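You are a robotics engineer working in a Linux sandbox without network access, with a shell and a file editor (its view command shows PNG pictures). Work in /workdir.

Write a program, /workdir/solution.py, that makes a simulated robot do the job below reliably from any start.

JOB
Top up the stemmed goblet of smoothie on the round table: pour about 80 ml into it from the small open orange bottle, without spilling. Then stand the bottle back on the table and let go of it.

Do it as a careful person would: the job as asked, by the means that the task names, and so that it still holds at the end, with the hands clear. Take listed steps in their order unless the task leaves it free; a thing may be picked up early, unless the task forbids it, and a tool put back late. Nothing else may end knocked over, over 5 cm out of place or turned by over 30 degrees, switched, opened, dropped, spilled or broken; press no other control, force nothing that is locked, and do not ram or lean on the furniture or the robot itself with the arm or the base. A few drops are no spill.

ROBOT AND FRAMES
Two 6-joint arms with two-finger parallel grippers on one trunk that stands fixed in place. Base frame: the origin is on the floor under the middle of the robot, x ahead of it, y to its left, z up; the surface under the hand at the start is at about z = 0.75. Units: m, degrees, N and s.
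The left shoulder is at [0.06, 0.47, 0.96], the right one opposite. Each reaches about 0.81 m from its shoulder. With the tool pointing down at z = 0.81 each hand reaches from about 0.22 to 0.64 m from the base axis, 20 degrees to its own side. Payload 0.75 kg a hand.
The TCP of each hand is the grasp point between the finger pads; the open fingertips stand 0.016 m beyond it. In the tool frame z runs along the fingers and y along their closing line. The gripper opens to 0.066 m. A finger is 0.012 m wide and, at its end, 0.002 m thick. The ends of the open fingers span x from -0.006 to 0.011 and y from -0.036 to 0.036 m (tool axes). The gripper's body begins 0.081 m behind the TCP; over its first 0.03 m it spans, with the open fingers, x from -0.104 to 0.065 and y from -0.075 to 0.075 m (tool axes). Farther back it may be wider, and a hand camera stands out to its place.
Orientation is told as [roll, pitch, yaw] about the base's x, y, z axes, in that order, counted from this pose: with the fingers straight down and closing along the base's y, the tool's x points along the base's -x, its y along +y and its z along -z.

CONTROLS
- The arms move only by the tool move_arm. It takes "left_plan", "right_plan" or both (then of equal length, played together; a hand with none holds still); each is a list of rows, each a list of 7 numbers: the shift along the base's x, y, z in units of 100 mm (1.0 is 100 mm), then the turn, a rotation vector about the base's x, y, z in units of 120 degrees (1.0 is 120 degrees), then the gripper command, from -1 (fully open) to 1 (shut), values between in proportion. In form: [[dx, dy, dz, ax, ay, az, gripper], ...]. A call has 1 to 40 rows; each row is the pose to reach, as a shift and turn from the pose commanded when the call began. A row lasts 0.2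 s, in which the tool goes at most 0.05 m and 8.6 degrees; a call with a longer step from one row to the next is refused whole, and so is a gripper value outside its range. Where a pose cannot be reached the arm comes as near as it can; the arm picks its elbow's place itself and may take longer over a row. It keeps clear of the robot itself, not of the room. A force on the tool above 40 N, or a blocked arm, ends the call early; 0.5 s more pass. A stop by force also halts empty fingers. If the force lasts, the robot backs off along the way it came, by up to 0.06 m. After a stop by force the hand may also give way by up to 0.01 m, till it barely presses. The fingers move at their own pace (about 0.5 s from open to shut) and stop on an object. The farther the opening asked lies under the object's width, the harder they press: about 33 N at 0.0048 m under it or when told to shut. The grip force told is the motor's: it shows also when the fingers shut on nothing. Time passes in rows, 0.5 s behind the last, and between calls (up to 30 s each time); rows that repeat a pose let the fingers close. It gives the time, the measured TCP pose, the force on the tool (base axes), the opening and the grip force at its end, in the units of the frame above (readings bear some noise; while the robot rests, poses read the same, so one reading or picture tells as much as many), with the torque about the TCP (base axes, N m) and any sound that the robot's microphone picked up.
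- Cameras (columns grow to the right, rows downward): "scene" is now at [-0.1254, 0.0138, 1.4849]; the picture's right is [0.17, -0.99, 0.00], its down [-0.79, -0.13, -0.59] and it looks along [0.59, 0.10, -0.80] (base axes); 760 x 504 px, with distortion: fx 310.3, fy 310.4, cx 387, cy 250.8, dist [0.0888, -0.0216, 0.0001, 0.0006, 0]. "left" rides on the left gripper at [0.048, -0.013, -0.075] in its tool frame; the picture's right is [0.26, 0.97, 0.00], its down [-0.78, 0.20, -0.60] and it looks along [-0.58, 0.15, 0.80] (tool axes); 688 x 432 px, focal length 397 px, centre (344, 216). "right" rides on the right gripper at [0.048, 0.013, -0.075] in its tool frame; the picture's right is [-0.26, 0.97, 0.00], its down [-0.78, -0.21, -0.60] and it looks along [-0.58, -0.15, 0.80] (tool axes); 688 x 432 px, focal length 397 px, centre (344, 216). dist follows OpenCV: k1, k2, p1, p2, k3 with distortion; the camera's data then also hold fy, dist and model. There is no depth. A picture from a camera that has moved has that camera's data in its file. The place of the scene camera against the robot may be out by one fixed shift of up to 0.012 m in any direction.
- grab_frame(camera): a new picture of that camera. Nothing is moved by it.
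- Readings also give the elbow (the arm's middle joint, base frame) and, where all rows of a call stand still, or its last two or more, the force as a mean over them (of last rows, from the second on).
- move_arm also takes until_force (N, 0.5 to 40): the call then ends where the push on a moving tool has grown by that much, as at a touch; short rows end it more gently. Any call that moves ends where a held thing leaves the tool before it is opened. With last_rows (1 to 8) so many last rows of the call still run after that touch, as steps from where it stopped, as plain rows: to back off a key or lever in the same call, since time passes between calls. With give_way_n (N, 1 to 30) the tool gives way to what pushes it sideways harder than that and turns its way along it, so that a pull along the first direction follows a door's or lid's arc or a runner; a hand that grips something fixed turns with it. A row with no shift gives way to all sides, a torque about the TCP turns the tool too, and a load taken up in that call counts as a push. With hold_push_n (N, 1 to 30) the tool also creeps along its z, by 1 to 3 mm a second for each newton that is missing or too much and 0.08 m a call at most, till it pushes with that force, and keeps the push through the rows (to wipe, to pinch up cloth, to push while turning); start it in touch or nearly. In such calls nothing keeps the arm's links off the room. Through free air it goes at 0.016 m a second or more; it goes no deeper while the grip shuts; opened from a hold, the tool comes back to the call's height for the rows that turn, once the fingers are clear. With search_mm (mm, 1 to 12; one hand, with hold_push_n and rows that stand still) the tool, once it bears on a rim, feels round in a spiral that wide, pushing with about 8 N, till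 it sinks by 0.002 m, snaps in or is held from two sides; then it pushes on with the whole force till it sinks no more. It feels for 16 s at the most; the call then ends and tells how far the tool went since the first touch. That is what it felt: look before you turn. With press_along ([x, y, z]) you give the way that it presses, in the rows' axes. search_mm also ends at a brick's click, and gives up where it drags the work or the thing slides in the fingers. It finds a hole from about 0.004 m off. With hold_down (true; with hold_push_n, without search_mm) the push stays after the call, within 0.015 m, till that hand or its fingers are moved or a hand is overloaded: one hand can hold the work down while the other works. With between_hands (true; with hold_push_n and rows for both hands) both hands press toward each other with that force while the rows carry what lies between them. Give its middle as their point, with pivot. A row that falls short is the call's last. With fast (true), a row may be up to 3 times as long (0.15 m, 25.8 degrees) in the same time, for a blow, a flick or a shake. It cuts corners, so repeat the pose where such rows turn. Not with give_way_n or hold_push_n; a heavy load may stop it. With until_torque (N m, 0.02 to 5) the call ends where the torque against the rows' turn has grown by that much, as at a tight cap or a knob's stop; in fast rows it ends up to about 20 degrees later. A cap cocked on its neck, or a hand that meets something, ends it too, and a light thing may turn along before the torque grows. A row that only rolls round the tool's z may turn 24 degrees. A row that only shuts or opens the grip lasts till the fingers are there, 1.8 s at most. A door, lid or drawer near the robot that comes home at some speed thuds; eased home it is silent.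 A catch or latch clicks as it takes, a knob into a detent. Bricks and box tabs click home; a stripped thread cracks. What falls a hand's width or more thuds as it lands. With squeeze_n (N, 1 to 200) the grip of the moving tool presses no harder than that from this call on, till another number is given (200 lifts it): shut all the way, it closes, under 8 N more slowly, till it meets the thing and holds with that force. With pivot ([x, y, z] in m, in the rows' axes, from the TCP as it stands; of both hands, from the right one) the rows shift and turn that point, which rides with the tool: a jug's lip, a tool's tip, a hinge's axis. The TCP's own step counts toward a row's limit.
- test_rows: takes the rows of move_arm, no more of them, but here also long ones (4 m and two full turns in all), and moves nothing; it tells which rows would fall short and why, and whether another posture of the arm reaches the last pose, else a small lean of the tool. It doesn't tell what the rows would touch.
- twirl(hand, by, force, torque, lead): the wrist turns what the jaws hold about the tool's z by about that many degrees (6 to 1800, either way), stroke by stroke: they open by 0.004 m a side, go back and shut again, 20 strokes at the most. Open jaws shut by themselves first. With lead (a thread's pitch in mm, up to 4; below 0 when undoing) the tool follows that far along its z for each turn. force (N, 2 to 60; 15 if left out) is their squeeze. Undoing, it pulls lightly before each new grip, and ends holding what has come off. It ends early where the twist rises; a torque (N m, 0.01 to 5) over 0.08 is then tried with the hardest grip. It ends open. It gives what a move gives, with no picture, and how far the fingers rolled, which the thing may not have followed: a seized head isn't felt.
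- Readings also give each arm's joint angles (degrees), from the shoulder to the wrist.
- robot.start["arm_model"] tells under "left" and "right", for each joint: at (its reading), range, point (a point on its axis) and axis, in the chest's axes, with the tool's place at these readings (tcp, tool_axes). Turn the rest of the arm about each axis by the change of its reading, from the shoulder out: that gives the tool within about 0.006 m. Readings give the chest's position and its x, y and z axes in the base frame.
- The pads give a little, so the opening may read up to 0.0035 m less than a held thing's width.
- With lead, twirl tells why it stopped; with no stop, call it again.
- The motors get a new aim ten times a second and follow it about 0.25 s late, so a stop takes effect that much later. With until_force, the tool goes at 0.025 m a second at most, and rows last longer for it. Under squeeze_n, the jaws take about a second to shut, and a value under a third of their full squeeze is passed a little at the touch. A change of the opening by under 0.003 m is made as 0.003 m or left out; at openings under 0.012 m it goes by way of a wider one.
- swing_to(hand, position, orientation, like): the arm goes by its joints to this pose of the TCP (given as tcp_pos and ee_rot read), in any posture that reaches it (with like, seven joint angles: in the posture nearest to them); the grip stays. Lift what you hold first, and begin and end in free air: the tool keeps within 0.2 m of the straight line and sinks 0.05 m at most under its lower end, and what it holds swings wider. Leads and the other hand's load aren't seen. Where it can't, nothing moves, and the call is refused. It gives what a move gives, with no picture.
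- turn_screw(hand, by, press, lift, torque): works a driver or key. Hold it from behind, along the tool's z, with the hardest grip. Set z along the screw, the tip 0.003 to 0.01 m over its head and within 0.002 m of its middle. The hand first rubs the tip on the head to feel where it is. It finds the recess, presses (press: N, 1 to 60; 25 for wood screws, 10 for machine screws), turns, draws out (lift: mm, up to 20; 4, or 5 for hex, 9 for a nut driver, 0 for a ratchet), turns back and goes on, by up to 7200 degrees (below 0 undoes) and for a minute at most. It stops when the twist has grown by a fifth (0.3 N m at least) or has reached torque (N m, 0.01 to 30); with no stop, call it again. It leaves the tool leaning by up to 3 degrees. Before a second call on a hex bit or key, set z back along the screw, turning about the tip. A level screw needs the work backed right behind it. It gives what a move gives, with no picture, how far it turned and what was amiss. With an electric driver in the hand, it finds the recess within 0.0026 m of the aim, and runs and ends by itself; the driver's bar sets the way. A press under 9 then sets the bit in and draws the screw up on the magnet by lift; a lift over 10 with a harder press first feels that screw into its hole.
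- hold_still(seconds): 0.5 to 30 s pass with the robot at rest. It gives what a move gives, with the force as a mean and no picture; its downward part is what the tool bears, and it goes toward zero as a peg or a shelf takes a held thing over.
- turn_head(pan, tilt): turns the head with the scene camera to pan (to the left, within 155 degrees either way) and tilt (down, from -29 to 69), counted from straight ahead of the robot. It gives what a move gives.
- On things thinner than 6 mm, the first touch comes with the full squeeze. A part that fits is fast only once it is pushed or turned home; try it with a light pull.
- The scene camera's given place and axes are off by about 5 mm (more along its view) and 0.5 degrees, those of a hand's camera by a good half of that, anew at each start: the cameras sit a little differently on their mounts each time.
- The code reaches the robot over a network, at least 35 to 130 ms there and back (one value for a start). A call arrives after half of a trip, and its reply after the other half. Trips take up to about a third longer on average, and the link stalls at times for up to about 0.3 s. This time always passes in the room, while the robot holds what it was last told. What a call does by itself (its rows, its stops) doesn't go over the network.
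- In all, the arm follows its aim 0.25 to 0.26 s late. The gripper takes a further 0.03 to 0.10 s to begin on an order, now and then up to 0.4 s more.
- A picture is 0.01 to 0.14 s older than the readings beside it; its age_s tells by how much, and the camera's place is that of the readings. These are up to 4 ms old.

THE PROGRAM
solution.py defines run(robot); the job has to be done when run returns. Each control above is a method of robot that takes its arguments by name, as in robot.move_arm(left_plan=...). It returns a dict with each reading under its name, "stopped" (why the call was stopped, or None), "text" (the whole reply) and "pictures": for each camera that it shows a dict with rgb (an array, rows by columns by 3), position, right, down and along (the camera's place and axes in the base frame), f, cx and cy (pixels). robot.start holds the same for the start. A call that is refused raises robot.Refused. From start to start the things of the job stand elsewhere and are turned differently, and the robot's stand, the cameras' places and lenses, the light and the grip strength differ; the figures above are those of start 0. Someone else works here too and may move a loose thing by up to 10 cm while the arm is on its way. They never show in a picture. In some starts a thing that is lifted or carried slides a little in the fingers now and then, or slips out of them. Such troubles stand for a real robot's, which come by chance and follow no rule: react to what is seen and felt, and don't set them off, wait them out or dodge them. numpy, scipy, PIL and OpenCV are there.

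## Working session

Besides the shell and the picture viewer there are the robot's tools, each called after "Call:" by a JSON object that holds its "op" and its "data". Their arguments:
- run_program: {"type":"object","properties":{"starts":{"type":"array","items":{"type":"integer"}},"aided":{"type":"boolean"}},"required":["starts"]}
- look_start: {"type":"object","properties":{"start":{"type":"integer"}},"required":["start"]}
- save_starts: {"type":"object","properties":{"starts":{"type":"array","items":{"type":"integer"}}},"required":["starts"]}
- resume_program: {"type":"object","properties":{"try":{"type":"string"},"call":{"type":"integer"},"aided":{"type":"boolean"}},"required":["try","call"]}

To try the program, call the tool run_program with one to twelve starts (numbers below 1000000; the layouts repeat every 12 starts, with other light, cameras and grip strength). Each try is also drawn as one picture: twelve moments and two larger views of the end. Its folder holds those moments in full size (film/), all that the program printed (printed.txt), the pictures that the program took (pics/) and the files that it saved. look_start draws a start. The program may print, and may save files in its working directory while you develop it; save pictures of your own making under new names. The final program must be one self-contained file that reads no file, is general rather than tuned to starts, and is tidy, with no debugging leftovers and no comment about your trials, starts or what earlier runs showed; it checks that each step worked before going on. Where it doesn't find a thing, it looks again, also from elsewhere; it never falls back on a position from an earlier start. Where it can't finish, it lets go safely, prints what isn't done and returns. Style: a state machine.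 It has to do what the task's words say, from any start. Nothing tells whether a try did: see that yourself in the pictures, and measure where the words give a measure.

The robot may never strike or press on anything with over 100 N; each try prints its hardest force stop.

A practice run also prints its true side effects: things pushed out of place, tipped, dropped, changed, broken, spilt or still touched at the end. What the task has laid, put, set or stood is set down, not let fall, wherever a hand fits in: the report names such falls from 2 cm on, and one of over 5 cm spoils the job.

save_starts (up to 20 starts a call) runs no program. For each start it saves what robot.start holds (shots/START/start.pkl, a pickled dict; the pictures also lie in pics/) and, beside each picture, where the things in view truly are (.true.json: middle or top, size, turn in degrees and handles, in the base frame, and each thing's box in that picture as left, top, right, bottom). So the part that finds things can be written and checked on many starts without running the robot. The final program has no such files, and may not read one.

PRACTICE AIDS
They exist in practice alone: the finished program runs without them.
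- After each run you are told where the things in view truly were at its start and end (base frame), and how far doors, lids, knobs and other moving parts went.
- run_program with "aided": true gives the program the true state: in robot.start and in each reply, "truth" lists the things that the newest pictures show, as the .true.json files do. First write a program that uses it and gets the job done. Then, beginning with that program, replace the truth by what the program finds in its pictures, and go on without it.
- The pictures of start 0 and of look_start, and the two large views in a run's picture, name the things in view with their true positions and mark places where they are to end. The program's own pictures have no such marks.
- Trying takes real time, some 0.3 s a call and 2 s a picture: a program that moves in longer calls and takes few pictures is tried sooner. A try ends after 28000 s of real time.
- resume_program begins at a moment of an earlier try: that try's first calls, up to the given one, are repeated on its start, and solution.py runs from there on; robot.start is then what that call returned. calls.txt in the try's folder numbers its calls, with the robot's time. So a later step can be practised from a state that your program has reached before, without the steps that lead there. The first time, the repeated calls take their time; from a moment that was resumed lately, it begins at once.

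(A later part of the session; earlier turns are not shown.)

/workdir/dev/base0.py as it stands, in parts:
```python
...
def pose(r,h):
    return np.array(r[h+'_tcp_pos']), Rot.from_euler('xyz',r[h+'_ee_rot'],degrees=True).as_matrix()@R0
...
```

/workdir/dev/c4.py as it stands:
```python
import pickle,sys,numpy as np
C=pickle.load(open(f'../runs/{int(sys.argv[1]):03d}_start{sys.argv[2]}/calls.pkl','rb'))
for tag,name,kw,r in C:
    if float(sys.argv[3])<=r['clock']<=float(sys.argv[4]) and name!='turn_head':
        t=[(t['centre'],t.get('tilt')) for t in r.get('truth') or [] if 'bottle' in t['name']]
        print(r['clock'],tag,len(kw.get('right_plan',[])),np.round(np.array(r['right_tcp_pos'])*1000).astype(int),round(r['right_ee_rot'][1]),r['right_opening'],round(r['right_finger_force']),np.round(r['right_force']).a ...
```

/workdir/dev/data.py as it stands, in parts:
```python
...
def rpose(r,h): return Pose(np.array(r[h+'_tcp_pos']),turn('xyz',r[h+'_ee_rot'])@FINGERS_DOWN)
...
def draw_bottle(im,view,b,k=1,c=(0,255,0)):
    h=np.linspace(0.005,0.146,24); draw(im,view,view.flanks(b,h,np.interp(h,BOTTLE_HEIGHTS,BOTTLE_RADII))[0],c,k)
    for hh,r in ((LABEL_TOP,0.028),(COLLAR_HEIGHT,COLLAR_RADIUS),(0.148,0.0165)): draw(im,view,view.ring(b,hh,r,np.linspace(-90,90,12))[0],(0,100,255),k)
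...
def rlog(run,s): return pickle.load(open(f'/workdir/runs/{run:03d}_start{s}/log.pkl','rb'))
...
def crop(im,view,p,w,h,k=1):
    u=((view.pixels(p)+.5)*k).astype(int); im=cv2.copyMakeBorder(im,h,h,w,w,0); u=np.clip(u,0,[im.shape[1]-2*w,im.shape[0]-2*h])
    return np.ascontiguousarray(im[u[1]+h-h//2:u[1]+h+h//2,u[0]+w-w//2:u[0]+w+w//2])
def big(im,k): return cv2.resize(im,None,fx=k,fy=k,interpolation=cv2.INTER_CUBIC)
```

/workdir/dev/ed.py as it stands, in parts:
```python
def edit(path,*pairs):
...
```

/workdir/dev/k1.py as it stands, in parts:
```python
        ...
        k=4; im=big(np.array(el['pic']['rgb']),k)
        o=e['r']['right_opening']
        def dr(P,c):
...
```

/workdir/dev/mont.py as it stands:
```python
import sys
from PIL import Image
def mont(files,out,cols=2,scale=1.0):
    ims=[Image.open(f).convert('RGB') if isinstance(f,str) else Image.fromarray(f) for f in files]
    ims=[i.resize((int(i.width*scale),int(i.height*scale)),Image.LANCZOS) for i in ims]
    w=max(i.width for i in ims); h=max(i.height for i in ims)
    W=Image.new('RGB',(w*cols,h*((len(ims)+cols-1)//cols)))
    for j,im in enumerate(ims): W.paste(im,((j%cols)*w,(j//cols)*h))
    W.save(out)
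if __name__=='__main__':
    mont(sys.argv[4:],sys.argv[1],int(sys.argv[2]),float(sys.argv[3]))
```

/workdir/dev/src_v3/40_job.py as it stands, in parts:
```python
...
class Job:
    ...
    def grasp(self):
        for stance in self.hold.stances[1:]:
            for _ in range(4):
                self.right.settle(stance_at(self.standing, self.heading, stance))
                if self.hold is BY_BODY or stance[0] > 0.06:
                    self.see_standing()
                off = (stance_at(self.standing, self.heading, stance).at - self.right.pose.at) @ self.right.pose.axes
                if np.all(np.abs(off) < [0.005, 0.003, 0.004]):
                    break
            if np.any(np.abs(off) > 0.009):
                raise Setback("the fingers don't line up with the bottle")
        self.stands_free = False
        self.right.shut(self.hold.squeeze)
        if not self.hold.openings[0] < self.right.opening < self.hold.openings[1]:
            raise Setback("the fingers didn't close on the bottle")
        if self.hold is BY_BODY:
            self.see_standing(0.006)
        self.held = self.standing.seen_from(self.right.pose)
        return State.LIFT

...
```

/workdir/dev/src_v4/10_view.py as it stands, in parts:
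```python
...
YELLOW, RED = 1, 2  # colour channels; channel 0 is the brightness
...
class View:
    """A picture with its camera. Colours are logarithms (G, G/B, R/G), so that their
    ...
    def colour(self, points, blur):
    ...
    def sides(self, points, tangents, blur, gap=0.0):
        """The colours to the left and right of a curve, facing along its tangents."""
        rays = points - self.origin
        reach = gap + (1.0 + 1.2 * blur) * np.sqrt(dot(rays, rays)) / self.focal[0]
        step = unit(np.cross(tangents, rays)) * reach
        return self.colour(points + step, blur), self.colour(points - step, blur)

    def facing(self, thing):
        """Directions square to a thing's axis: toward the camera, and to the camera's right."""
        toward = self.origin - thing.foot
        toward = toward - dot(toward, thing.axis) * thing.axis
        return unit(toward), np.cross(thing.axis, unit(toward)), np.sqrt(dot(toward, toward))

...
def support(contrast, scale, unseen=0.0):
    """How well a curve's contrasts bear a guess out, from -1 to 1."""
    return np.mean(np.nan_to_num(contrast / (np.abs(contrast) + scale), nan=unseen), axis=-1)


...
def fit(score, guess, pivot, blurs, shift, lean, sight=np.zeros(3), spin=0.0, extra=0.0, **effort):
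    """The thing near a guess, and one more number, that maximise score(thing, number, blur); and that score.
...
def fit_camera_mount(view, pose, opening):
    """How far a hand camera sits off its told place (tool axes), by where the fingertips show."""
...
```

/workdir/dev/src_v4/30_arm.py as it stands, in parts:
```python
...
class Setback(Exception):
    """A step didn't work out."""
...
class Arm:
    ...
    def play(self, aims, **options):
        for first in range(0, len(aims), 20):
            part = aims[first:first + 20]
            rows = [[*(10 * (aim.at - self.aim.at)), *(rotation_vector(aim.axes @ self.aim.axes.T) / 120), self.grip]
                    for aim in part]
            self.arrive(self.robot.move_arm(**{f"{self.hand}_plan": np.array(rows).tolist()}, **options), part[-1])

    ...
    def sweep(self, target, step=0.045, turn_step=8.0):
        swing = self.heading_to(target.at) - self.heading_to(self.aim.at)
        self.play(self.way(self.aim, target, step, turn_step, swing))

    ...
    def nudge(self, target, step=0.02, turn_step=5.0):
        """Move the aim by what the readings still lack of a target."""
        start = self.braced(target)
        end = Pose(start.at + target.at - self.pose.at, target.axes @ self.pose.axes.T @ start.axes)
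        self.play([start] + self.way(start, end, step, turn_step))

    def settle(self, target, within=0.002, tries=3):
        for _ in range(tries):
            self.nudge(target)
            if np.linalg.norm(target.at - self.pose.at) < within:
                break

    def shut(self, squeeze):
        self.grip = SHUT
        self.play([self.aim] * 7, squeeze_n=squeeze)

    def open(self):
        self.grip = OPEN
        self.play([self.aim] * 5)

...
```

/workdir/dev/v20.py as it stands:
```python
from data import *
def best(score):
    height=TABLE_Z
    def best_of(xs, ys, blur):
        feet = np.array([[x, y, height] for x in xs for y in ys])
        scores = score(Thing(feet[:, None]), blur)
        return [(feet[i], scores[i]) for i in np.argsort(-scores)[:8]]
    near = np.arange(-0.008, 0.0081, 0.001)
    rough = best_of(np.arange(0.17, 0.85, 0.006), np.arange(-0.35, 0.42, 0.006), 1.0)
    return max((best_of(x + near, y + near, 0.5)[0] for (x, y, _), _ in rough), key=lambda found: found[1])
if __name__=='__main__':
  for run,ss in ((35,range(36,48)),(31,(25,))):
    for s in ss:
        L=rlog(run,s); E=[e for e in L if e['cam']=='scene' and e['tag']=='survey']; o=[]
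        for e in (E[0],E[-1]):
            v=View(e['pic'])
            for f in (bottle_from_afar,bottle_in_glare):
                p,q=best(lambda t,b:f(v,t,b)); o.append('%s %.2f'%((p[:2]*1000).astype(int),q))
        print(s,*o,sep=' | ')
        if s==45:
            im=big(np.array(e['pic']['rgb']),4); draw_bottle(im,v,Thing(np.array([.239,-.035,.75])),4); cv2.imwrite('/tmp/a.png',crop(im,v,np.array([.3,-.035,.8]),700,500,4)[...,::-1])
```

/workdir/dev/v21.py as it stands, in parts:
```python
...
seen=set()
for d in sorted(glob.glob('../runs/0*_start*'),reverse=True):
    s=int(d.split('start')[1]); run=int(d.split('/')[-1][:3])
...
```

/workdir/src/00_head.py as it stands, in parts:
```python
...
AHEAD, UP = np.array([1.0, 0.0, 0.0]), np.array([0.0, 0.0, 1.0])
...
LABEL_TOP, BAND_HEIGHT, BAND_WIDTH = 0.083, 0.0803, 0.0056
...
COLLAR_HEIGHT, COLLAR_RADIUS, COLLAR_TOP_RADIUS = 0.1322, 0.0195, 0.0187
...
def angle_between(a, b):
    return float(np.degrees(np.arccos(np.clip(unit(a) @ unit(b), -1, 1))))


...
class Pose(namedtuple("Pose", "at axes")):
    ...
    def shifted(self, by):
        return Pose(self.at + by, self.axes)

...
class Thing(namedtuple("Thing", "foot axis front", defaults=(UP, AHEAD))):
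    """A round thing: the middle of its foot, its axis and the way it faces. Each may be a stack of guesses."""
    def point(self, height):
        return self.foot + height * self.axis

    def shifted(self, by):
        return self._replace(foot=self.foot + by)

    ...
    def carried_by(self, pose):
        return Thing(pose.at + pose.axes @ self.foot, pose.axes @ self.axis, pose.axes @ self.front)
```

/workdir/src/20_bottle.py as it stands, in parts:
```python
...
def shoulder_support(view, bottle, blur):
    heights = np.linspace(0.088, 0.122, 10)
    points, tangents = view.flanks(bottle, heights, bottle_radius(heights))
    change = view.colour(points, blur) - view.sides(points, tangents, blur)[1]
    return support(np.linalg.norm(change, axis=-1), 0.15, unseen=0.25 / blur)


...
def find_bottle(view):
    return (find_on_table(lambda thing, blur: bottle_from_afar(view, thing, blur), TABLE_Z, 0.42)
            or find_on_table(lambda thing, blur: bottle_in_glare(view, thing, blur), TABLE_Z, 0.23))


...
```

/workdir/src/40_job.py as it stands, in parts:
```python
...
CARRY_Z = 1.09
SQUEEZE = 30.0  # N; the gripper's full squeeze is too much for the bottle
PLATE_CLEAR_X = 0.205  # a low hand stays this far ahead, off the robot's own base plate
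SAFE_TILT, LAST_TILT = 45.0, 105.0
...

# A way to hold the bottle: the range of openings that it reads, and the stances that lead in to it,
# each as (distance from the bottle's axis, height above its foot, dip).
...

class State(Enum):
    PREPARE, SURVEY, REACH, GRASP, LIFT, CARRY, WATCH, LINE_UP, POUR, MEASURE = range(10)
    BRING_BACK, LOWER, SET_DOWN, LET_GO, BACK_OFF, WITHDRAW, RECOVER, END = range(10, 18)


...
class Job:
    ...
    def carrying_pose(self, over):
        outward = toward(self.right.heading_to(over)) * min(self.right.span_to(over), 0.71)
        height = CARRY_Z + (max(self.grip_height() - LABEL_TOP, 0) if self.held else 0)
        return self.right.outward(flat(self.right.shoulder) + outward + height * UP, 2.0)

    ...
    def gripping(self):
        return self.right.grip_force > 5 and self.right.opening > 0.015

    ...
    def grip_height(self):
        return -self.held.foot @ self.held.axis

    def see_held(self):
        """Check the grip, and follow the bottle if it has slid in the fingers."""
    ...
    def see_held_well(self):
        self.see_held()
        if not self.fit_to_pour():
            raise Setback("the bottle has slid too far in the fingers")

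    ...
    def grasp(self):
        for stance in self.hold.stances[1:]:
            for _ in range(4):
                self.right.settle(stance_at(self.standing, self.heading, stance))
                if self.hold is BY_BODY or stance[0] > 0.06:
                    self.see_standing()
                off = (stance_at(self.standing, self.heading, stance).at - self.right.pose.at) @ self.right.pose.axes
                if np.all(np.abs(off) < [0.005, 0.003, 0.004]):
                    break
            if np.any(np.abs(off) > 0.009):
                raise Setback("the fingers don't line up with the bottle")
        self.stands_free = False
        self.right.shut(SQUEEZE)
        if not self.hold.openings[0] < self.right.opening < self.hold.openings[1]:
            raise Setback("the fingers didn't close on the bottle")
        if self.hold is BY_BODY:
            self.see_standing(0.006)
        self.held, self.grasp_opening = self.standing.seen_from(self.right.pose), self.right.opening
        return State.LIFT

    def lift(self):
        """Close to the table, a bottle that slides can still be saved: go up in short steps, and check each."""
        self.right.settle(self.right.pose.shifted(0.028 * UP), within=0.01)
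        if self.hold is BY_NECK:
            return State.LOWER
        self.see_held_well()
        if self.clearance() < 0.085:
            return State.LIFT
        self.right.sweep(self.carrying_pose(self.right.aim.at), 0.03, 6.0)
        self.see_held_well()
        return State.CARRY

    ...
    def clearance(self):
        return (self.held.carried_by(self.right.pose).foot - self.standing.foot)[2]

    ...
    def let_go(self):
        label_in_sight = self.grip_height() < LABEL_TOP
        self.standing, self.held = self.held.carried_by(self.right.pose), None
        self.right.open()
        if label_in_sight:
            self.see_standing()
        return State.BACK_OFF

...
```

```bash
cd /workdir/dev && python3 - <<'P'
from ed import edit
edit('../src/20_bottle.py',("TABLE_Z, 0.23))","TABLE_Z, 0.28))"))
edit('../src/40_job.py',
("SQUEEZE = 30.0  # N; the gripper's full squeeze is too much for the bottle\n",""),
(("# A way to hold the bottle:","\n\nclass State"),
'''# A way to hold the bottle: the squeeze that it bears there (N), the range of openings that it reads, and the
# stances that lead in to it, each as (distance from the bottle's axis, height above its foot, dip).
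# The neck is held only to shift a bottle that stands where the hand can't get at its body.
Hold = namedtuple("Hold", "squeeze openings stances")
BY_BODY = Hold(28.0, (0.040, 0.060), [(0.11, 0.088, 30), (0.065, 0.064, 18), (0.028, 0.059, 14), (0.0, 0.058, 14)])
BY_NECK = Hold(21.0, (0.018, 0.045), [(0.115, 0.125, 33), (0.085, 0.125, 33), (0.04, 0.136, 30), (-0.002, 0.136, 30)])
'''),
("self.right.shut(SQUEEZE)","self.right.shut(self.hold.squeeze)"),
(("        self.right.settle(self.right.pose.shifted(0.028 * UP)","        self.right.sweep(self.carrying_pose(self.right.aim.at), 0.03, 6.0)\n        self.see_held_well()"),
'''        gripped_at = self.grip_height()
        self.right.nudge(self.right.pose.shifted(0.008 * UP))
        while self.clearance() < (0.03 if self.hold is BY_NECK else 0.08):
            self.right.play([self.right.aim.shifted(0.008 * UP)])
            self.see_held()
            if self.grip_height() > gripped_at + 0.015:
                raise Setback("the bottle slides in the fingers")
        if self.hold is BY_NECK:
            return State.LOWER
'''),
("        label_in_sight = self.grip_height() < LABEL_TOP\n","        label_in_sight = self.gripping() and self.grip_height() < LABEL_TOP\n"),
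)
P
sed -n '/def lift/,/def carry/p' ../src/40_job.py; cd ..; ./build.sh spy trace
```

```text
    def lift(self):
        """Close to the table, a bottle that slides can still be saved: go up in short steps, and check each."""
        gripped_at = self.grip_height()
        self.right.nudge(self.right.pose.shifted(0.008 * UP))
        while self.clearance() < (0.03 if self.hold is BY_NECK else 0.08):
            self.right.play([self.right.aim.shifted(0.008 * UP)])
            self.see_held()
            if self.grip_height() > gripped_at + 0.015:
                raise Setback("the bottle slides in the fingers")
        if self.hold is BY_NECK:
            return State.LOWER
        self.right.sweep(self.carrying_pose(self.right.aim.at), 0.03, 6.0)
        self.see_held_well()
        return State.CARRY

    def carry(self):
```

Call:
{"op": "run_program", "data": {"starts": [45,44,3,25,32,8], "aided": true}}

```text
start 45: the program ran to its end; ended at 206 s after 167 calls; force stops 0; side effects: none; picture: runs/036_start45/film.png
truly, at the start (base frame, m): smoothie bottle middle [0.412, -0.03, 0.824], turned 164.0 degrees; goblet middle [0.604, -0.041, 0.837], turned 12.0 degrees; lid middle [0.38, 0.18, 0.757], turned -90.0 degrees
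truly, at the end (base frame, m): smoothie bottle middle [0.415, -0.031, 0.824], turned 164.0 degrees; goblet middle [0.604, -0.041, 0.837], turned 12.0 degrees; placemat middle [0.751, 0.421, 0.752], its own corners [[0.515, 0.589, 0.753], [0.509, 0.273, 0.755], [0.972, 0.262, 0.756], [0.978, 0.577, 0.751]], 100% lying open; lid middle [0.38, 0.18, 0.757], turned -90.0 degrees
Poured about 84 ml.

start 44: the program ran to its end; ended at 303 s after 240 calls; force stops 0; side effects: none; picture: runs/036_start44/film.png
truly, at the start (base frame, m): smoothie bottle middle [0.217, 0.135, 0.824], turned -8.0 degrees; goblet middle [0.591, 0.029, 0.837], turned -74.0 degrees; lid middle [0.28, 0.28, 0.757], turned -90.0 degrees
truly, at the end (base frame, m): smoothie bottle middle [0.272, 0.144, 0.824], turned -15.0 degrees; goblet middle [0.591, 0.029, 0.837], turned -74.0 degrees; placemat middle [0.651, 0.521, 0.752], its own corners [[0.415, 0.689, 0.753], [0.409, 0.373, 0.755], [0.872, 0.362, 0.756], [0.878, 0.677, 0.751]], 100% lying open; lid middle [0.28, 0.28, 0.757], turned -90.0 degrees
Poured about 83 ml.

start 3: the program ran to its end; ended at 347 s after 282 calls; force stops 0; side effects: none; picture: runs/036_start3/film.png
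truly, at the start (base frame, m): smoothie bottle middle [0.351, -0.075, 0.824], turned 43.0 degrees; goblet middle [0.654, -0.142, 0.837], turned 84.0 degrees; lid middle [0.28, 0.18, 0.757], turned -90.0 degrees
truly, at the end (base frame, m): smoothie bottle middle [0.339, -0.068, 0.824], turned 78.0 degrees; goblet middle [0.654, -0.142, 0.837], turned 84.0 degrees; placemat middle [0.651, 0.42, 0.752], its own corners [[0.415, 0.589, 0.753], [0.409, 0.273, 0.755], [0.872, 0.261, 0.756], [0.878, 0.577, 0.751]], 100% lying open; lid middle [0.28, 0.18, 0.757], turned -90.0 degrees
LIFT: the bottle slides in the fingers
LIFT: the bottle slides in the fingers
Poured about 82 ml.

start 25: the program ran to its end; ended at 323 s after 157 calls; force stops 0; side effects: bottle mango tipped; spilled 141 ml or g; something was spilt; picture: runs/036_start25/film.png
truly, at the start (base frame, m): smoothie bottle middle [0.346, 0.039, 0.824], turned 55.0 degrees; goblet middle [0.655, -0.119, 0.837], turned 84.0 degrees; lid middle [0.38, 0.23, 0.757], turned -90.0 degrees
truly, at the end (base frame, m): smoothie bottle middle [0.362, -0.023, 0.777], turned -21.0 degrees; goblet middle [0.655, -0.119, 0.837], turned 84.0 degrees; lid middle [0.38, 0.23, 0.757], turned -90.0 degrees; placemat middle [0.751, 0.47, 0.752], its own corners [[0.515, 0.639, 0.753], [0.509, 0.323, 0.755], [0.972, 0.311, 0.756], [0.978, 0.627, 0.751]], 100% lying open
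!! lift move_arm stopped in row 9 (right hand): the held thing left the tool; the commanded pose is now the measured one [('heard', 'thud')]
LIFT: the right arm didn't get there: stopped in row 9 (right hand): the held thing left the tool; the commanded pose is now the measured one
REACH: the hand's camera doesn't find the bottle
REACH: the hand's camera doesn't find the bottle
REACH: the hand's camera doesn't find the bottle
REACH: the hand's camera doesn't find the bottle
REACH: the hand's camera doesn't find the bottle
REACH: the hand's camera doesn't find the bottle
REACH: the hand's camera doesn't find the bottle
REACH: the hand's camera doesn't find the bottle
REACH: the hand's camera doesn't find the bottle
Poured about 0 ml.
Not done: the goblet should have got 80 ml.

start 32: the program ran to its end; ended at 319 s after 262 calls; force stops 0; side effects: none; picture: runs/036_start32/film.png
truly, at the start (base frame, m): smoothie bottle middle [0.217, 0.135, 0.824], turned -8.0 degrees; goblet middle [0.591, 0.029, 0.837], turned -74.0 degrees; lid middle [0.28, 0.28, 0.757], turned -90.0 degrees
truly, at the end (base frame, m): smoothie bottle middle [0.259, 0.142, 0.824], turned -18.0 degrees; goblet middle [0.591, 0.029, 0.837], turned -74.0 degrees; placemat middle [0.651, 0.521, 0.752], its own corners [[0.415, 0.689, 0.753], [0.409, 0.373, 0.755], [0.872, 0.362, 0.756], [0.878, 0.677, 0.751]], 100% lying open; lid middle [0.28, 0.28, 0.757], turned -90.0 degrees
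LIFT: the bottle isn't in the hand
LIFT: the bottle isn't in the hand
Poured about 78 ml.

start 8: the program ran to its end; ended at 329 s after 261 calls; force stops 0; side effects: none; picture: runs/036_start8/film.png
truly, at the start (base frame, m): smoothie bottle middle [0.217, 0.135, 0.824], turned -8.0 degrees; goblet middle [0.591, 0.029, 0.837], turned -74.0 degrees; lid middle [0.28, 0.28, 0.757], turned -90.0 degrees
truly, at the end (base frame, m): smoothie bottle middle [0.247, 0.163, 0.824], turned -13.0 degrees; goblet middle [0.591, 0.029, 0.837], turned -74.0 degrees; placemat middle [0.651, 0.52, 0.752], its own corners [[0.415, 0.689, 0.753], [0.409, 0.373, 0.755], [0.872, 0.361, 0.756], [0.878, 0.677, 0.751]], 100% lying open; lid middle [0.28, 0.28, 0.757], turned -90.0 degrees
LIFT: the bottle isn't in the hand
!! lower move_arm stopped in row 6 (right hand): the held thing left the tool; the commanded pose is now the measured one []
LOWER: the right arm didn't get there: stopped in row 6 (right hand): the held thing left the tool; the commanded pose is now the measured one
LIFT: the bottle isn't in the hand
Poured about 79 ml.
```

```bash
cd /workdir/dev && python3 c4.py 36 25 33 65 | cut -c1-130| grep -v "grasp [2-6]\|withdraw\|reach\|back_off"; for s in 3 32 8; do echo $s; python3 c4.py 36 $s 30 200 | cut -c1-110 | grep "lift\|lower\|grasp 7\|recover" | head -32; done; python3 h6.py 36
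```

```text
40.4 grasp 7 [335  46 796] -71 0.0508 25 [-4 -7  6] ([0.343, 0.04, 0.824], 0)  
42.5 lift 2 [333  45 799] -71 0.0508 25 [  6  11 -14] ([0.342, 0.04, 0.827], 1)  
43.3 lift 1 [333  46 806] -71 0.0508 25 [  6  10 -16] ([0.341, 0.04, 0.835], 0)  
45.2 lift 1 [333  47 816] -71 0.0508 25 [  4  10 -14] ([0.341, 0.041, 0.843], 0)  
47.1 lift 1 [333  46 824] -71 0.0508 24 [  5  10 -15] ([0.341, 0.041, 0.852], 0)  
49.4 lift 1 [333  47 831] -71 0.0508 25 [  6  10 -15] ([0.341, 0.041, 0.859], 1)  
51.5 lift 1 [333  47 839] -71 0.0508 25 [  5  10 -14] ([0.341, 0.041, 0.867], 1)  
53.6 lift 1 [334  48 847] -71 0.0508 24 [  6  11 -15] ([0.341, 0.042, 0.875], 1)  
55.9 lift 1 [334  47 855] -71 0.0508 24 [  7  10 -14] ([0.341, 0.042, 0.883], 1)  
58.0 lift 1 [334  48 862] -71 0.0508 25 [  3   6 -12] ([0.341, 0.042, 0.89], 1)  
60.3 lift 1 [335  48 871] -71 0.0508 25 [  4   7 -14] ([0.342, 0.042, 0.899], 1)  
62.5 lift 1 [334  48 879] -71 0.0508 25 [  5   8 -14] ([0.341, 0.043, 0.907], 1)  
3
38.0 grasp 7 [345 -67 813] -76 0.0496 22 [-4 -6  8] ([0.351, -0.075, 0.824], 0)  
40.0 lift 2 [344 -67 819] -76 0.0496 22 [  6   6 -17] ([0.35, -0.074, 0.829], 0)  
40.7 lift 1 [344 -67 828] -76 0.0496 22 [  5   7 -17] ([0.35, -0.074, 0.838], 0)  
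42.9 lift 1 [345 -67 835] -76 0.0496 23 [  6   8 -18] ([0.35, -0.074, 0.846], 0)  
46.0 lift 1 [346 -66 848] -76 0.05 22 [  6   6 -15] ([0.35, -0.073, 0.826], 5)  
48.3 recover 0 [345 -67 848] -76 0.0496 22 [  5   6 -14] ([0.35, -0.074, 0.826], 5)  
95.1 grasp 7 [340 -61 819] -76 0.0488 23 [ 1  0 -7] ([0.345, -0.071, 0.824], 0)  
97.0 lift 2 [342 -59 828] -77 0.0508 23 [  7   8 -15] ([0.346, -0.07, 0.826], 6)  
98.3 lift 1 [341 -60 833] -76 0.0488 23 [  6   8 -17] ([0.346, -0.071, 0.831], 6)  
100.4 lift 1 [342 -59 842] -76 0.0488 22 [  7   7 -16] ([0.346, -0.07, 0.839], 6)  
102.5 lift 1 [342 -60 851] -76 0.0488 22 [  6   8 -16] ([0.346, -0.07, 0.849], 6)  
104.6 lift 1 [342 -59 859] -76 0.0488 22 [  9   8 -17] ([0.347, -0.07, 0.857], 6)  
106.6 lift 1 [343 -59 867] -76 0.0488 22 [  7   8 -16] ([0.346, -0.071, 0.864], 6)  
109.4 lift 1 [343 -59 878] -77 0.034 23 [  8   6 -12] ([0.348, -0.065, 0.827], 11)  
111.8 recover 0 [342 -59 878] -76 0.034 23 [  7   6 -12] ([0.347, -0.065, 0.827], 12)  
155.1 grasp 7 [344 -44 812] -75 0.0512 23 [-5 -8  4] ([0.351, -0.049, 0.824], 0)  
157.1 lift 2 [345 -43 819] -75 0.0512 23 [  6   8 -17] ([0.352, -0.048, 0.83], 0)  
157.9 lift 1 [346 -43 828] -75 0.0512 22 [  7   8 -17] ([0.353, -0.048, 0.839], 0)  
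160.1 lift 1 [346 -42 835] -75 0.0512 23 [  6   8 -17] ([0.353, -0.047, 0.847], 0)  
162.2 lift 1 [347 -42 843] -75 0.0512 23 [  7   9 -16] ([0.354, -0.046, 0.855], 0)  
164.5 lift 1 [347 -41 852] -75 0.0512 22 [  8   9 -17] ([0.354, -0.046, 0.863], 0)  
166.7 lift 1 [346 -41 860] -75 0.0512 22 [  7  10 -16] ([0.353, -0.046, 0.871], 0)  
168.7 lift 1 [346 -42 866] -75 0.0512 23 [  7   8 -16] ([0.353, -0.046, 0.878], 0)  
170.8 lift 1 [346 -41 873] -75 0.0512 23 [  7   8 -15] ([0.353, -0.046, 0.884], 0)  
172.9 lift 1 [346 -41 882] -75 0.0512 22 [  8   9 -16] ([0.353, -0.045, 0.894], 0)  
175.0 lift 1 [346 -41 890] -75 0.0512 23 [  9  10 -16] ([0.353, -0.045, 0.902], 0)  
177.1 lift 1 [346 -40 899] -75 0.0512 23 [  8   9 -13] ([0.352, -0.045, 0.91], 0)  
180.8 lift 9 [ 349  -38 1060] -84 0.0508 22 [  1   0 -14] ([0.353, -0.043, 1.07], 10)  
32
40.2 grasp 7 [207 147 882] -60 0.0301 18 [ -5 -11   4] ([0.215, 0.136, 0.824], 2)  
41.2 lift 2 [207 146 882] -59 0.0301 18 [  0   1 -10] ([0.214, 0.135, 0.824], 1)  
42.0 lift 1 [208 147 894] -60 0.0308 0 [-3 -3 -8] ([0.215, 0.135, 0.825], 2)  
43.0 recover 0 [207 147 895] -60 0.0295 19 [ 2  4 -8] ([0.215, 0.135, 0.825], 2)  
44.8 lower 6 [254 147 907] -60 0.029 17 [ -8 -14   6] ([0.261, 0.133, 0.836], 2)  
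83.2 grasp 7 [264  78 804] -72 0.0661 0 [ -7 -12   8] ([0.264, 0.135, 0.824], 0)  
91.6 grasp 7 [254 141 801] -74 0.0497 24 [ -6 -14   8] ([0.263, 0.135, 0.824], 0)  
93.5 lift 2 [253 140 802] -74 0.0497 24 [  9  16 -15] ([0.263, 0.134, 0.826], 1)  
94.3 lift 1 [253 140 812] -74 0.0497 25 [  8  16 -16] ([0.263, 0.135, 0.836], 0)  
96.3 lift 1 [253 142 825] -74 0.0515 1 [  8  16 -12] ([0.263, 0.136, 0.825], 4)  
97.4 recover 0 [253 142 826] -74 0.0493 26 [  5  12 -10] ([0.262, 0.135, 0.825], 4)  
137.1 grasp 7 [267  80 803] -71 0.0661 0 [ -7 -12   8] ([0.259, 0.139, 0.824], 0)  
145.7 grasp 7 [250 144 801] -73 0.0499 24 [ -7 -14   7] ([0.259, 0.14, 0.824], 0)  
147.6 lift 2 [250 144 804] -73 0.0497 24 [  9  14 -15] ([0.259, 0.14, 0.827], 1)  
148.4 lift 1 [251 145 811] -73 0.0497 24 [  9  13 -15] ([0.26, 0.141, 0.834], 1)  
150.6 lift 1 [250 145 819] -73 0.0497 25 [ 10  17 -15] ([0.259, 0.141, 0.842], 0)  
152.6 lift 1 [250 146 827] -73 0.0497 24 [ 10  17 -15] ([0.259, 0.141, 0.85], 0)  
154.7 lift 1 [250 146 836] -73 0.0497 24 [ 10  17 -15] ([0.259, 0.142, 0.859], 0)  
156.5 lift 1 [250 146 844] -73 0.0497 24 [ 10  17 -14] ([0.259, 0.142, 0.866], 0)  
158.5 lift 1 [250 147 852] -73 0.0497 25 [ 10  18 -14] ([0.259, 0.143, 0.875], 0)  
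160.6 lift 1 [250 147 859] -73 0.0497 24 [  9  16 -13] ([0.258, 0.143, 0.882], 0)  
162.6 lift 1 [250 148 866] -73 0.0497 25 [  8  13 -12] ([0.258, 0.143, 0.889], 1)  
164.7 lift 1 [250 148 876] -73 0.0497 24 [ 11  18 -12] ([0.258, 0.143, 0.899], 0)  
166.8 lift 1 [249 148 883] -73 0.0497 24 [  8  14 -12] ([0.257, 0.143, 0.905], 1)  
170.6 lift 10 [ 254  155 1045] -83 0.0499 25 [  0  -3 -13] ([0.263, 0.144, 1.063], 9)  
8
36.7 grasp 7 [206 146 880] -60 0.0302 18 [ -4 -11   2] ([0.214, 0.136, 0.824], 1)  
37.6 lift 2 [205 146 882] -60 0.0302 18 [-2  4 -9] ([0.212, 0.136, 0.826], 1)  
38.4 lift 1 [205 146 892] -60 0.0315 1 [-3 -3 -8] ([0.213, 0.136, 0.824], 1)  
39.4 recover 0 [205 147 893] -60 0.0296 19 [-2  3 -9] ([0.213, 0.136, 0.825], 2)  
42.5 lower 6 [245 176 909] -60 0.0 7 [ 0 -2  2] ([0.246, 0.157, 0.824], 0) stopped in row 6 (right hand): the 
43.5 recover 0 [245 176 909] -60 0.0 8 [-1 -3  1] ([0.246, 0.157, 0.824], 0)  
79.3 grasp 7 [262 100 803] -71 0.066 0 [ -9 -14   8] ([0.246, 0.157, 0.824], 0)  
88.1 grasp 7 [237 160 800] -73 0.0499 25 [ -4 -10   6] ([0.246, 0.157, 0.824], 0)  
90.1 lift 2 [237 160 802] -73 0.0499 24 [  5  12 -13] ([0.245, 0.158, 0.826], 1)  
90.8 lift 1 [237 162 813] -73 0.052 0 [  8  15 -12] ([0.246, 0.158, 0.824], 1)  
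91.9 recover 0 [237 162 814] -73 0.0494 26 [  8  17 -13] ([0.246, 0.158, 0.824], 0)  
148.6 grasp 7 [239 164 805] -74 0.0494 25 [ 4  9 -2] ([0.248, 0.159, 0.825], 0)  
150.5 lift 2 [239 164 808] -74 0.0494 25 [  9  20 -15] ([0.248, 0.159, 0.828], 0)  
151.2 lift 1 [238 164 816] -74 0.0494 25 [  8  16 -15] ([0.248, 0.159, 0.836], 0)  
153.4 lift 1 [240 164 824] -74 0.0494 25 [ 10  18 -15] ([0.249, 0.159, 0.844], 0)  
155.5 lift 1 [240 164 832] -74 0.0494 24 [ 10  19 -14] ([0.249, 0.159, 0.852], 0)  
157.6 lift 1 [240 165 840] -74 0.0494 25 [ 10  19 -13] ([0.249, 0.16, 0.86], 0)  
159.7 lift 1 [240 165 848] -74 0.0494 25 [ 10  18 -13] ([0.249, 0.16, 0.868], 0)  
161.6 lift 1 [240 166 856] -74 0.0494 24 [ 10  20 -13] ([0.249, 0.161, 0.876], 0)  
163.7 lift 1 [240 166 864] -74 0.0494 25 [ 10  17 -13] ([0.249, 0.161, 0.884], 0)  
165.6 lift 1 [241 166 872] -74 0.0494 24 [ 11  19 -13] ([0.249, 0.161, 0.892], 0)  
167.7 lift 1 [241 166 880] -74 0.0494 25 [  8  15 -12] ([0.249, 0.161, 0.899], 0)  
169.8 lift 1 [241 167 888] -74 0.0494 24 [ 10  19 -12] ([0.249, 0.161, 0.908], 0)  
173.6 lift 10 [ 246  173 1062] -85 0.0494 25 [  1   0 -10] ([0.255, 0.162, 1.078], 11)  
036/3 F22 G z-0: o49.6 li+30(z2,o50) 
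      G z-2: o48.8 li+8(z-2,o49) li+49(z-1,o34) 
      G z2: o51.2 ca+11(z1,o51) br-6(z3,o51) lo+4(z2,o49)
036/8 F25 G z2: o49.4 lo+14(z1,o49) 
      G z1: o49.4 lo+9(z-3,o49)
036/25 F25 G z2: o50.8
036/32 F24 G z-1: o49.7 lo+25(z-1,o49) 
      G z1: o49.7 lo+8(z-1,o49)
036/44 F24 G z0: o49.7 br-4(z2,o49) lo+5(z-1,o49)
036/45 F22 G z2: o51.2
```

```bash
cd /workdir/dev && python3 c4.py 36 25 62 75 | cut -c1-150; python3 c4.py 14 10 0 200 2>&1 | grep -B4 -A1 "left\|thud" | cut -c1-150 | head -20; grep -A1 "== survey" ../runs/036_start25/trace.txt | sed -n 1,6p;  python3 - <<'P'
from v20 import *
L=rlog(36,25); E=[e for e in L if e['tag']=='survey']
ims=[]
for e in E[1:5]:
    v=View(e['pic']); R=[best(lambda t,b:f(v,t,b)) for f in (bottle_from_afar,bottle_in_glare)]
    print(e['cam'],e['r']['clock'],*['%s %.2f'%((p[:2]*1000).astype(int),q) for p,q in R])
    im=big(np.array(e['pic']['rgb']),3)
    for p,q in R: draw_bottle(im,v,Thing(p),3)
    ims.append(crop(im,v,np.array([.35,-.02,.8]),450,400,3))
cv2.imwrite('/tmp/a.png',np.hstack(ims[:3])[...,::-1])
P
```

```text
62.5 lift 1 [334  48 879] -71 0.0508 25 [  5   8 -14] ([0.341, 0.043, 0.907], 1)  
67.0 lift 10 [ 339   53 1045] -84 0.0 26 [-1  0  1] ([0.362, -0.023, 0.777], 90) stopped in row 9 (right hand): the held thing left thud
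68.1 recover 0 [ 339   53 1045] -84 0.0 26 [-1  0  1] ([0.362, -0.023, 0.777], 90)  
70.1 let_go 5 [ 339   53 1045] -84 0.0658 0 [ 0  1 -1] ([0.362, -0.023, 0.777], 90)  
71.5 back_off 4 [ 330   31 1062] -85 0.0658 0 [ 8 14 -3] ([0.362, -0.023, 0.777], 90)  
72.8 back_off 3 [ 330   29 1047] -84 0.0658 0 [0 1 7] ([0.362, -0.023, 0.777], 90)  
74.2 back_off 4 [ 317   -4 1056] -81 0.0658 0 [ 7 12 -5] ([0.362, -0.023, 0.777], 90)  
27.2 grasp 1 [391  16 816] -78 0.0661 0 [ -7 -11   8] ([0.406, 0.0, 0.824], 0)  
29.6 grasp 5 [392  17 816] -78 0.0479 31 [ -7 -10   8] ([0.406, 0.001, 0.824], 0)  
31.4 lift 3 [391  15 826] -75 0.0476 31 [  6  11 -17] ([0.404, -0.001, 0.833], 1)  
32.6 lift 3 [393  17 850] -77 0.0476 30 [  6  12 -14] ([0.406, 0.001, 0.858], 1)  
35.9 carry 9 [ 397   22 1029] -85 0.0 21 [1 0 1] ([0.492, -0.028, 0.777], 90) stopped in row 8 (right hand): the held thing left 
== survey 10.1
 q [] [341.  36. 750.] [ 647. -122.  752.] [368. 220. 750.]
--
== survey 81.3
 q [] [262. -77. 750.] [ 647. -122.  752.] [371. 221. 750.]
--
scene 82.3 [271 -85] 0.36 [267 -80] 0.28
scene 85.8 [269 -79] 0.41 [262 -76] 0.30
scene 111.0 [270 -84] 0.36 [268 -72] 0.27
scene 114.5 [260 -76] 0.40 [270 -78] 0.29
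```

View /tmp/a.png

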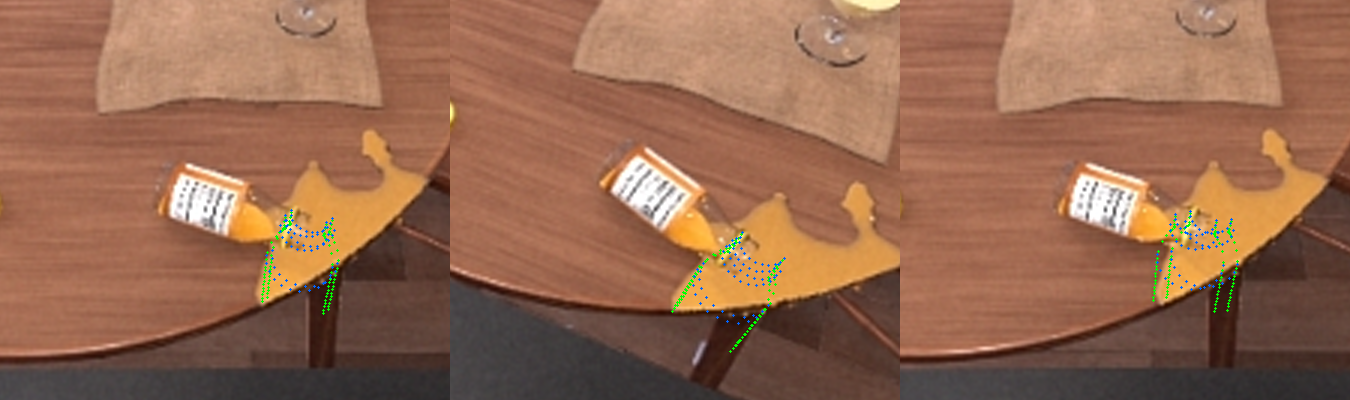

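```bash
cd /workdir/dev && cat > n1.py <<'P'
from data import *
def neck_cases():
    out=[]
    for d in sorted(glob.glob('../runs/0*_start*')):
        run=int(d.split('/')[-1][:3]); s=int(d.split('start')[1])
        if run<29 or run in (30,32) or s not in (3,25,45,32,8,44): continue
        L=rlog(run,s); last=-99
        for e in L:
            if e['cam']=='right' and 0.015<e['r']['right_opening']<0.043 and e['r']['clock']>last+30:
                last=e['r']['clock']; out.append((run,s,e))
    return out
if __name__=='__main__':
    ims=[]; N=neck_cases(); pickle.dump(N,open('/tmp/neck.pkl','wb'))
    for run,s,e in N:
        t=[(t['centre'],t['tilt']) for t in e['truth'] or [] if 'bottle' in t['name']]
        print(run,s,e['r']['clock'],e['r']['right_opening'],e['r']['right_tcp_pos'],t)
        im=cv2.resize(np.array(e['pic']['rgb']),None,fx=.6,fy=.6); cv2.putText(im,f"{run}/{s} {e['r']['clock']}",(5,20),0,.7,(0,255,0),2); ims.append(im)
    mont(ims,'/tmp/a.png',4,1)
P
python3 n1.py
```

```text
31 25 50.5 0.0203 [0.7135, -0.2749, 1.0669] [([0.707, -0.297, 0.991], 23)]
31 25 90.6 0.0203 [0.7162, -0.2759, 1.0635] [([0.708, -0.299, 0.987], 21)]
31 3 119.5 0.0328 [0.3265, -0.0739, 0.8856] [([0.333, -0.075, 0.824], 1)]
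34 3 320.9 0.0404 [0.3255, -0.0931, 0.8724] [([0.334, -0.087, 0.824], 1)]
35 44 344.5 0.0429 [0.2692, 0.1525, 1.0719] []
35 45 103.4 0.0429 [0.4312, -0.0497, 0.8762] []
35 45 159.7 0.0269 [0.4393, -0.0411, 0.8815] []
36 3 109.4 0.034 [0.3427, -0.0589, 0.8779] [([0.348, -0.065, 0.827], 11)]
```

View /tmp/a.png

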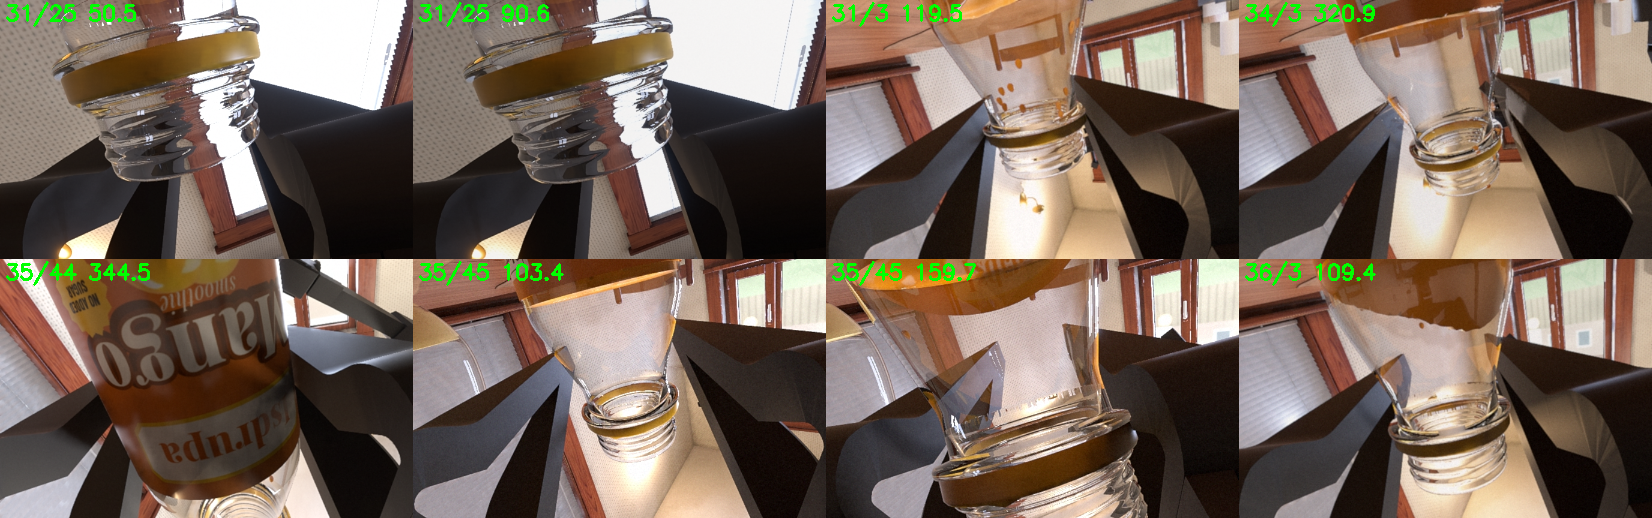

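```bash
cd /workdir/dev && cat > n2.py <<'P'
from data import *
def band2(view, bottle, blur, height, radius, width):
    toward, right, distance = view.facing(bottle)
    arc = np.arccos(np.minimum(radius / distance, 1)) * np.linspace(-0.8, 0.8, 15)[:, None]
    points = bottle.point(height) + radius * (np.cos(arc) * toward + np.sin(arc) * right)
    below, low, high, above = (view.colour(points + rise * width * bottle.axis, blur)[..., YELLOW]
                               for rise in (-0.7, -0.3, 0.3, 0.7))
    return (support((low + high) / 2 - view.usual[YELLOW] - 0.15, 0.3, unseen=0.15 / blur)
            + support(np.maximum(low - below, 0) + np.maximum(high - above, 0), 0.5, unseen=0.15 / blur)) / 2
def collar2(view,bottle,blur,gap):
    points, tangents = view.ring(bottle, COLLAR_HEIGHT, COLLAR_RADIUS, np.linspace(-60, 60, 26))
    beside = np.maximum(*view.sides(points, tangents, blur, gap=gap))
    return support((view.colour(points, blur) - beside)[..., YELLOW], 0.3, unseen=0.0 / blur)
def neck3(view,bottle,blur):
    ring = view.ring(bottle, COLLAR_HEIGHT, COLLAR_RADIUS, np.linspace(-60, 60, 20))[0]
    below, low, high, above = (view.colour(ring + rise * bottle.axis, blur)[..., YELLOW] for rise in (-0.0036, -0.0014, 0.0014, 0.0036))
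    return support(np.minimum(low - below, high - above), 0.2)
ims=[]
for run,s,e in pickle.load(open('/tmp/neck.pkl','rb')):
    if s==44 or e['r']['clock']==90.6: continue
    pose=rpose(e['r'],'right'); v=View(e['pic']); L=rlog(run,s); e0=L[0]
    off=fit_camera_mount(View(e0['pic']),rpose(e0['r'],'right'),e0['r']['right_opening'])[0]
    v.origin+=pose.axes@off
    v.origin, v.axes = (v.origin - pose.at) @ pose.axes, v.axes @ pose.axes
    ax=np.array([-np.cos(.4),0,-np.sin(.4)]); g=Thing(np.array([0,0,-.015])-.125*ax,ax,np.array([0,1.,0]))
    b,_,q=fit(lambda b,_,blur:.7*neck3(v,b,blur)+.3*shoulder_support(v,b,blur)-3*b.axis[:,0,1]**2,g,COLLAR_HEIGHT,(4.,2.),[.035,.003,.035],15.,groups=6)
    w=b.carried_by(pose); t=[(t['centre'],t['tilt']) for t in e['truth'] or [] if 'bottle' in t['name']]
    print(run,s,'q %.2f'%q,'collar',b.point(COLLAR_HEIGHT)*1000,'lean %.0f'%angle_between(w.axis,UP),'centre',w.point(.074)*1000,t)
    im=np.array(e['pic']['rgb']); draw_bottle(im,v,b); ims.append(cv2.resize(im,None,fx=.8,fy=.8))
mont(ims,'/tmp/a.png',3,1)
P
python3 n2.py
```

```text
31 25 q 0.55 collar [ 27.   -1.7 -18.6] lean 22 centre [ 716.8 -277.   986.9] [([0.707, -0.297, 0.991], 23)]
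31 3 q 0.63 collar [-8.6 -1.   9.2] lean 4 centre [334.9 -62.8 832.8] [([0.333, -0.075, 0.824], 1)]
34 3 q 0.60 collar [-30.4  -1.2  17.1] lean 9 centre [338.7 -65.7 840.4] [([0.334, -0.087, 0.824], 1)]
35 45 q 0.66 collar [-32.8  -1.6  10.7] lean 10 centre [449.5 -30.  848.5] []
35 45 q 0.61 collar [ -0.   -1.1 -38. ] lean 26 centre [432.9 -50.9 836.6] []
36 3 q 0.62 collar [-24.7  -3.   -3.8] lean 20 centre [356.3 -42.  848.2] [([0.348, -0.065, 0.827], 11)]
```

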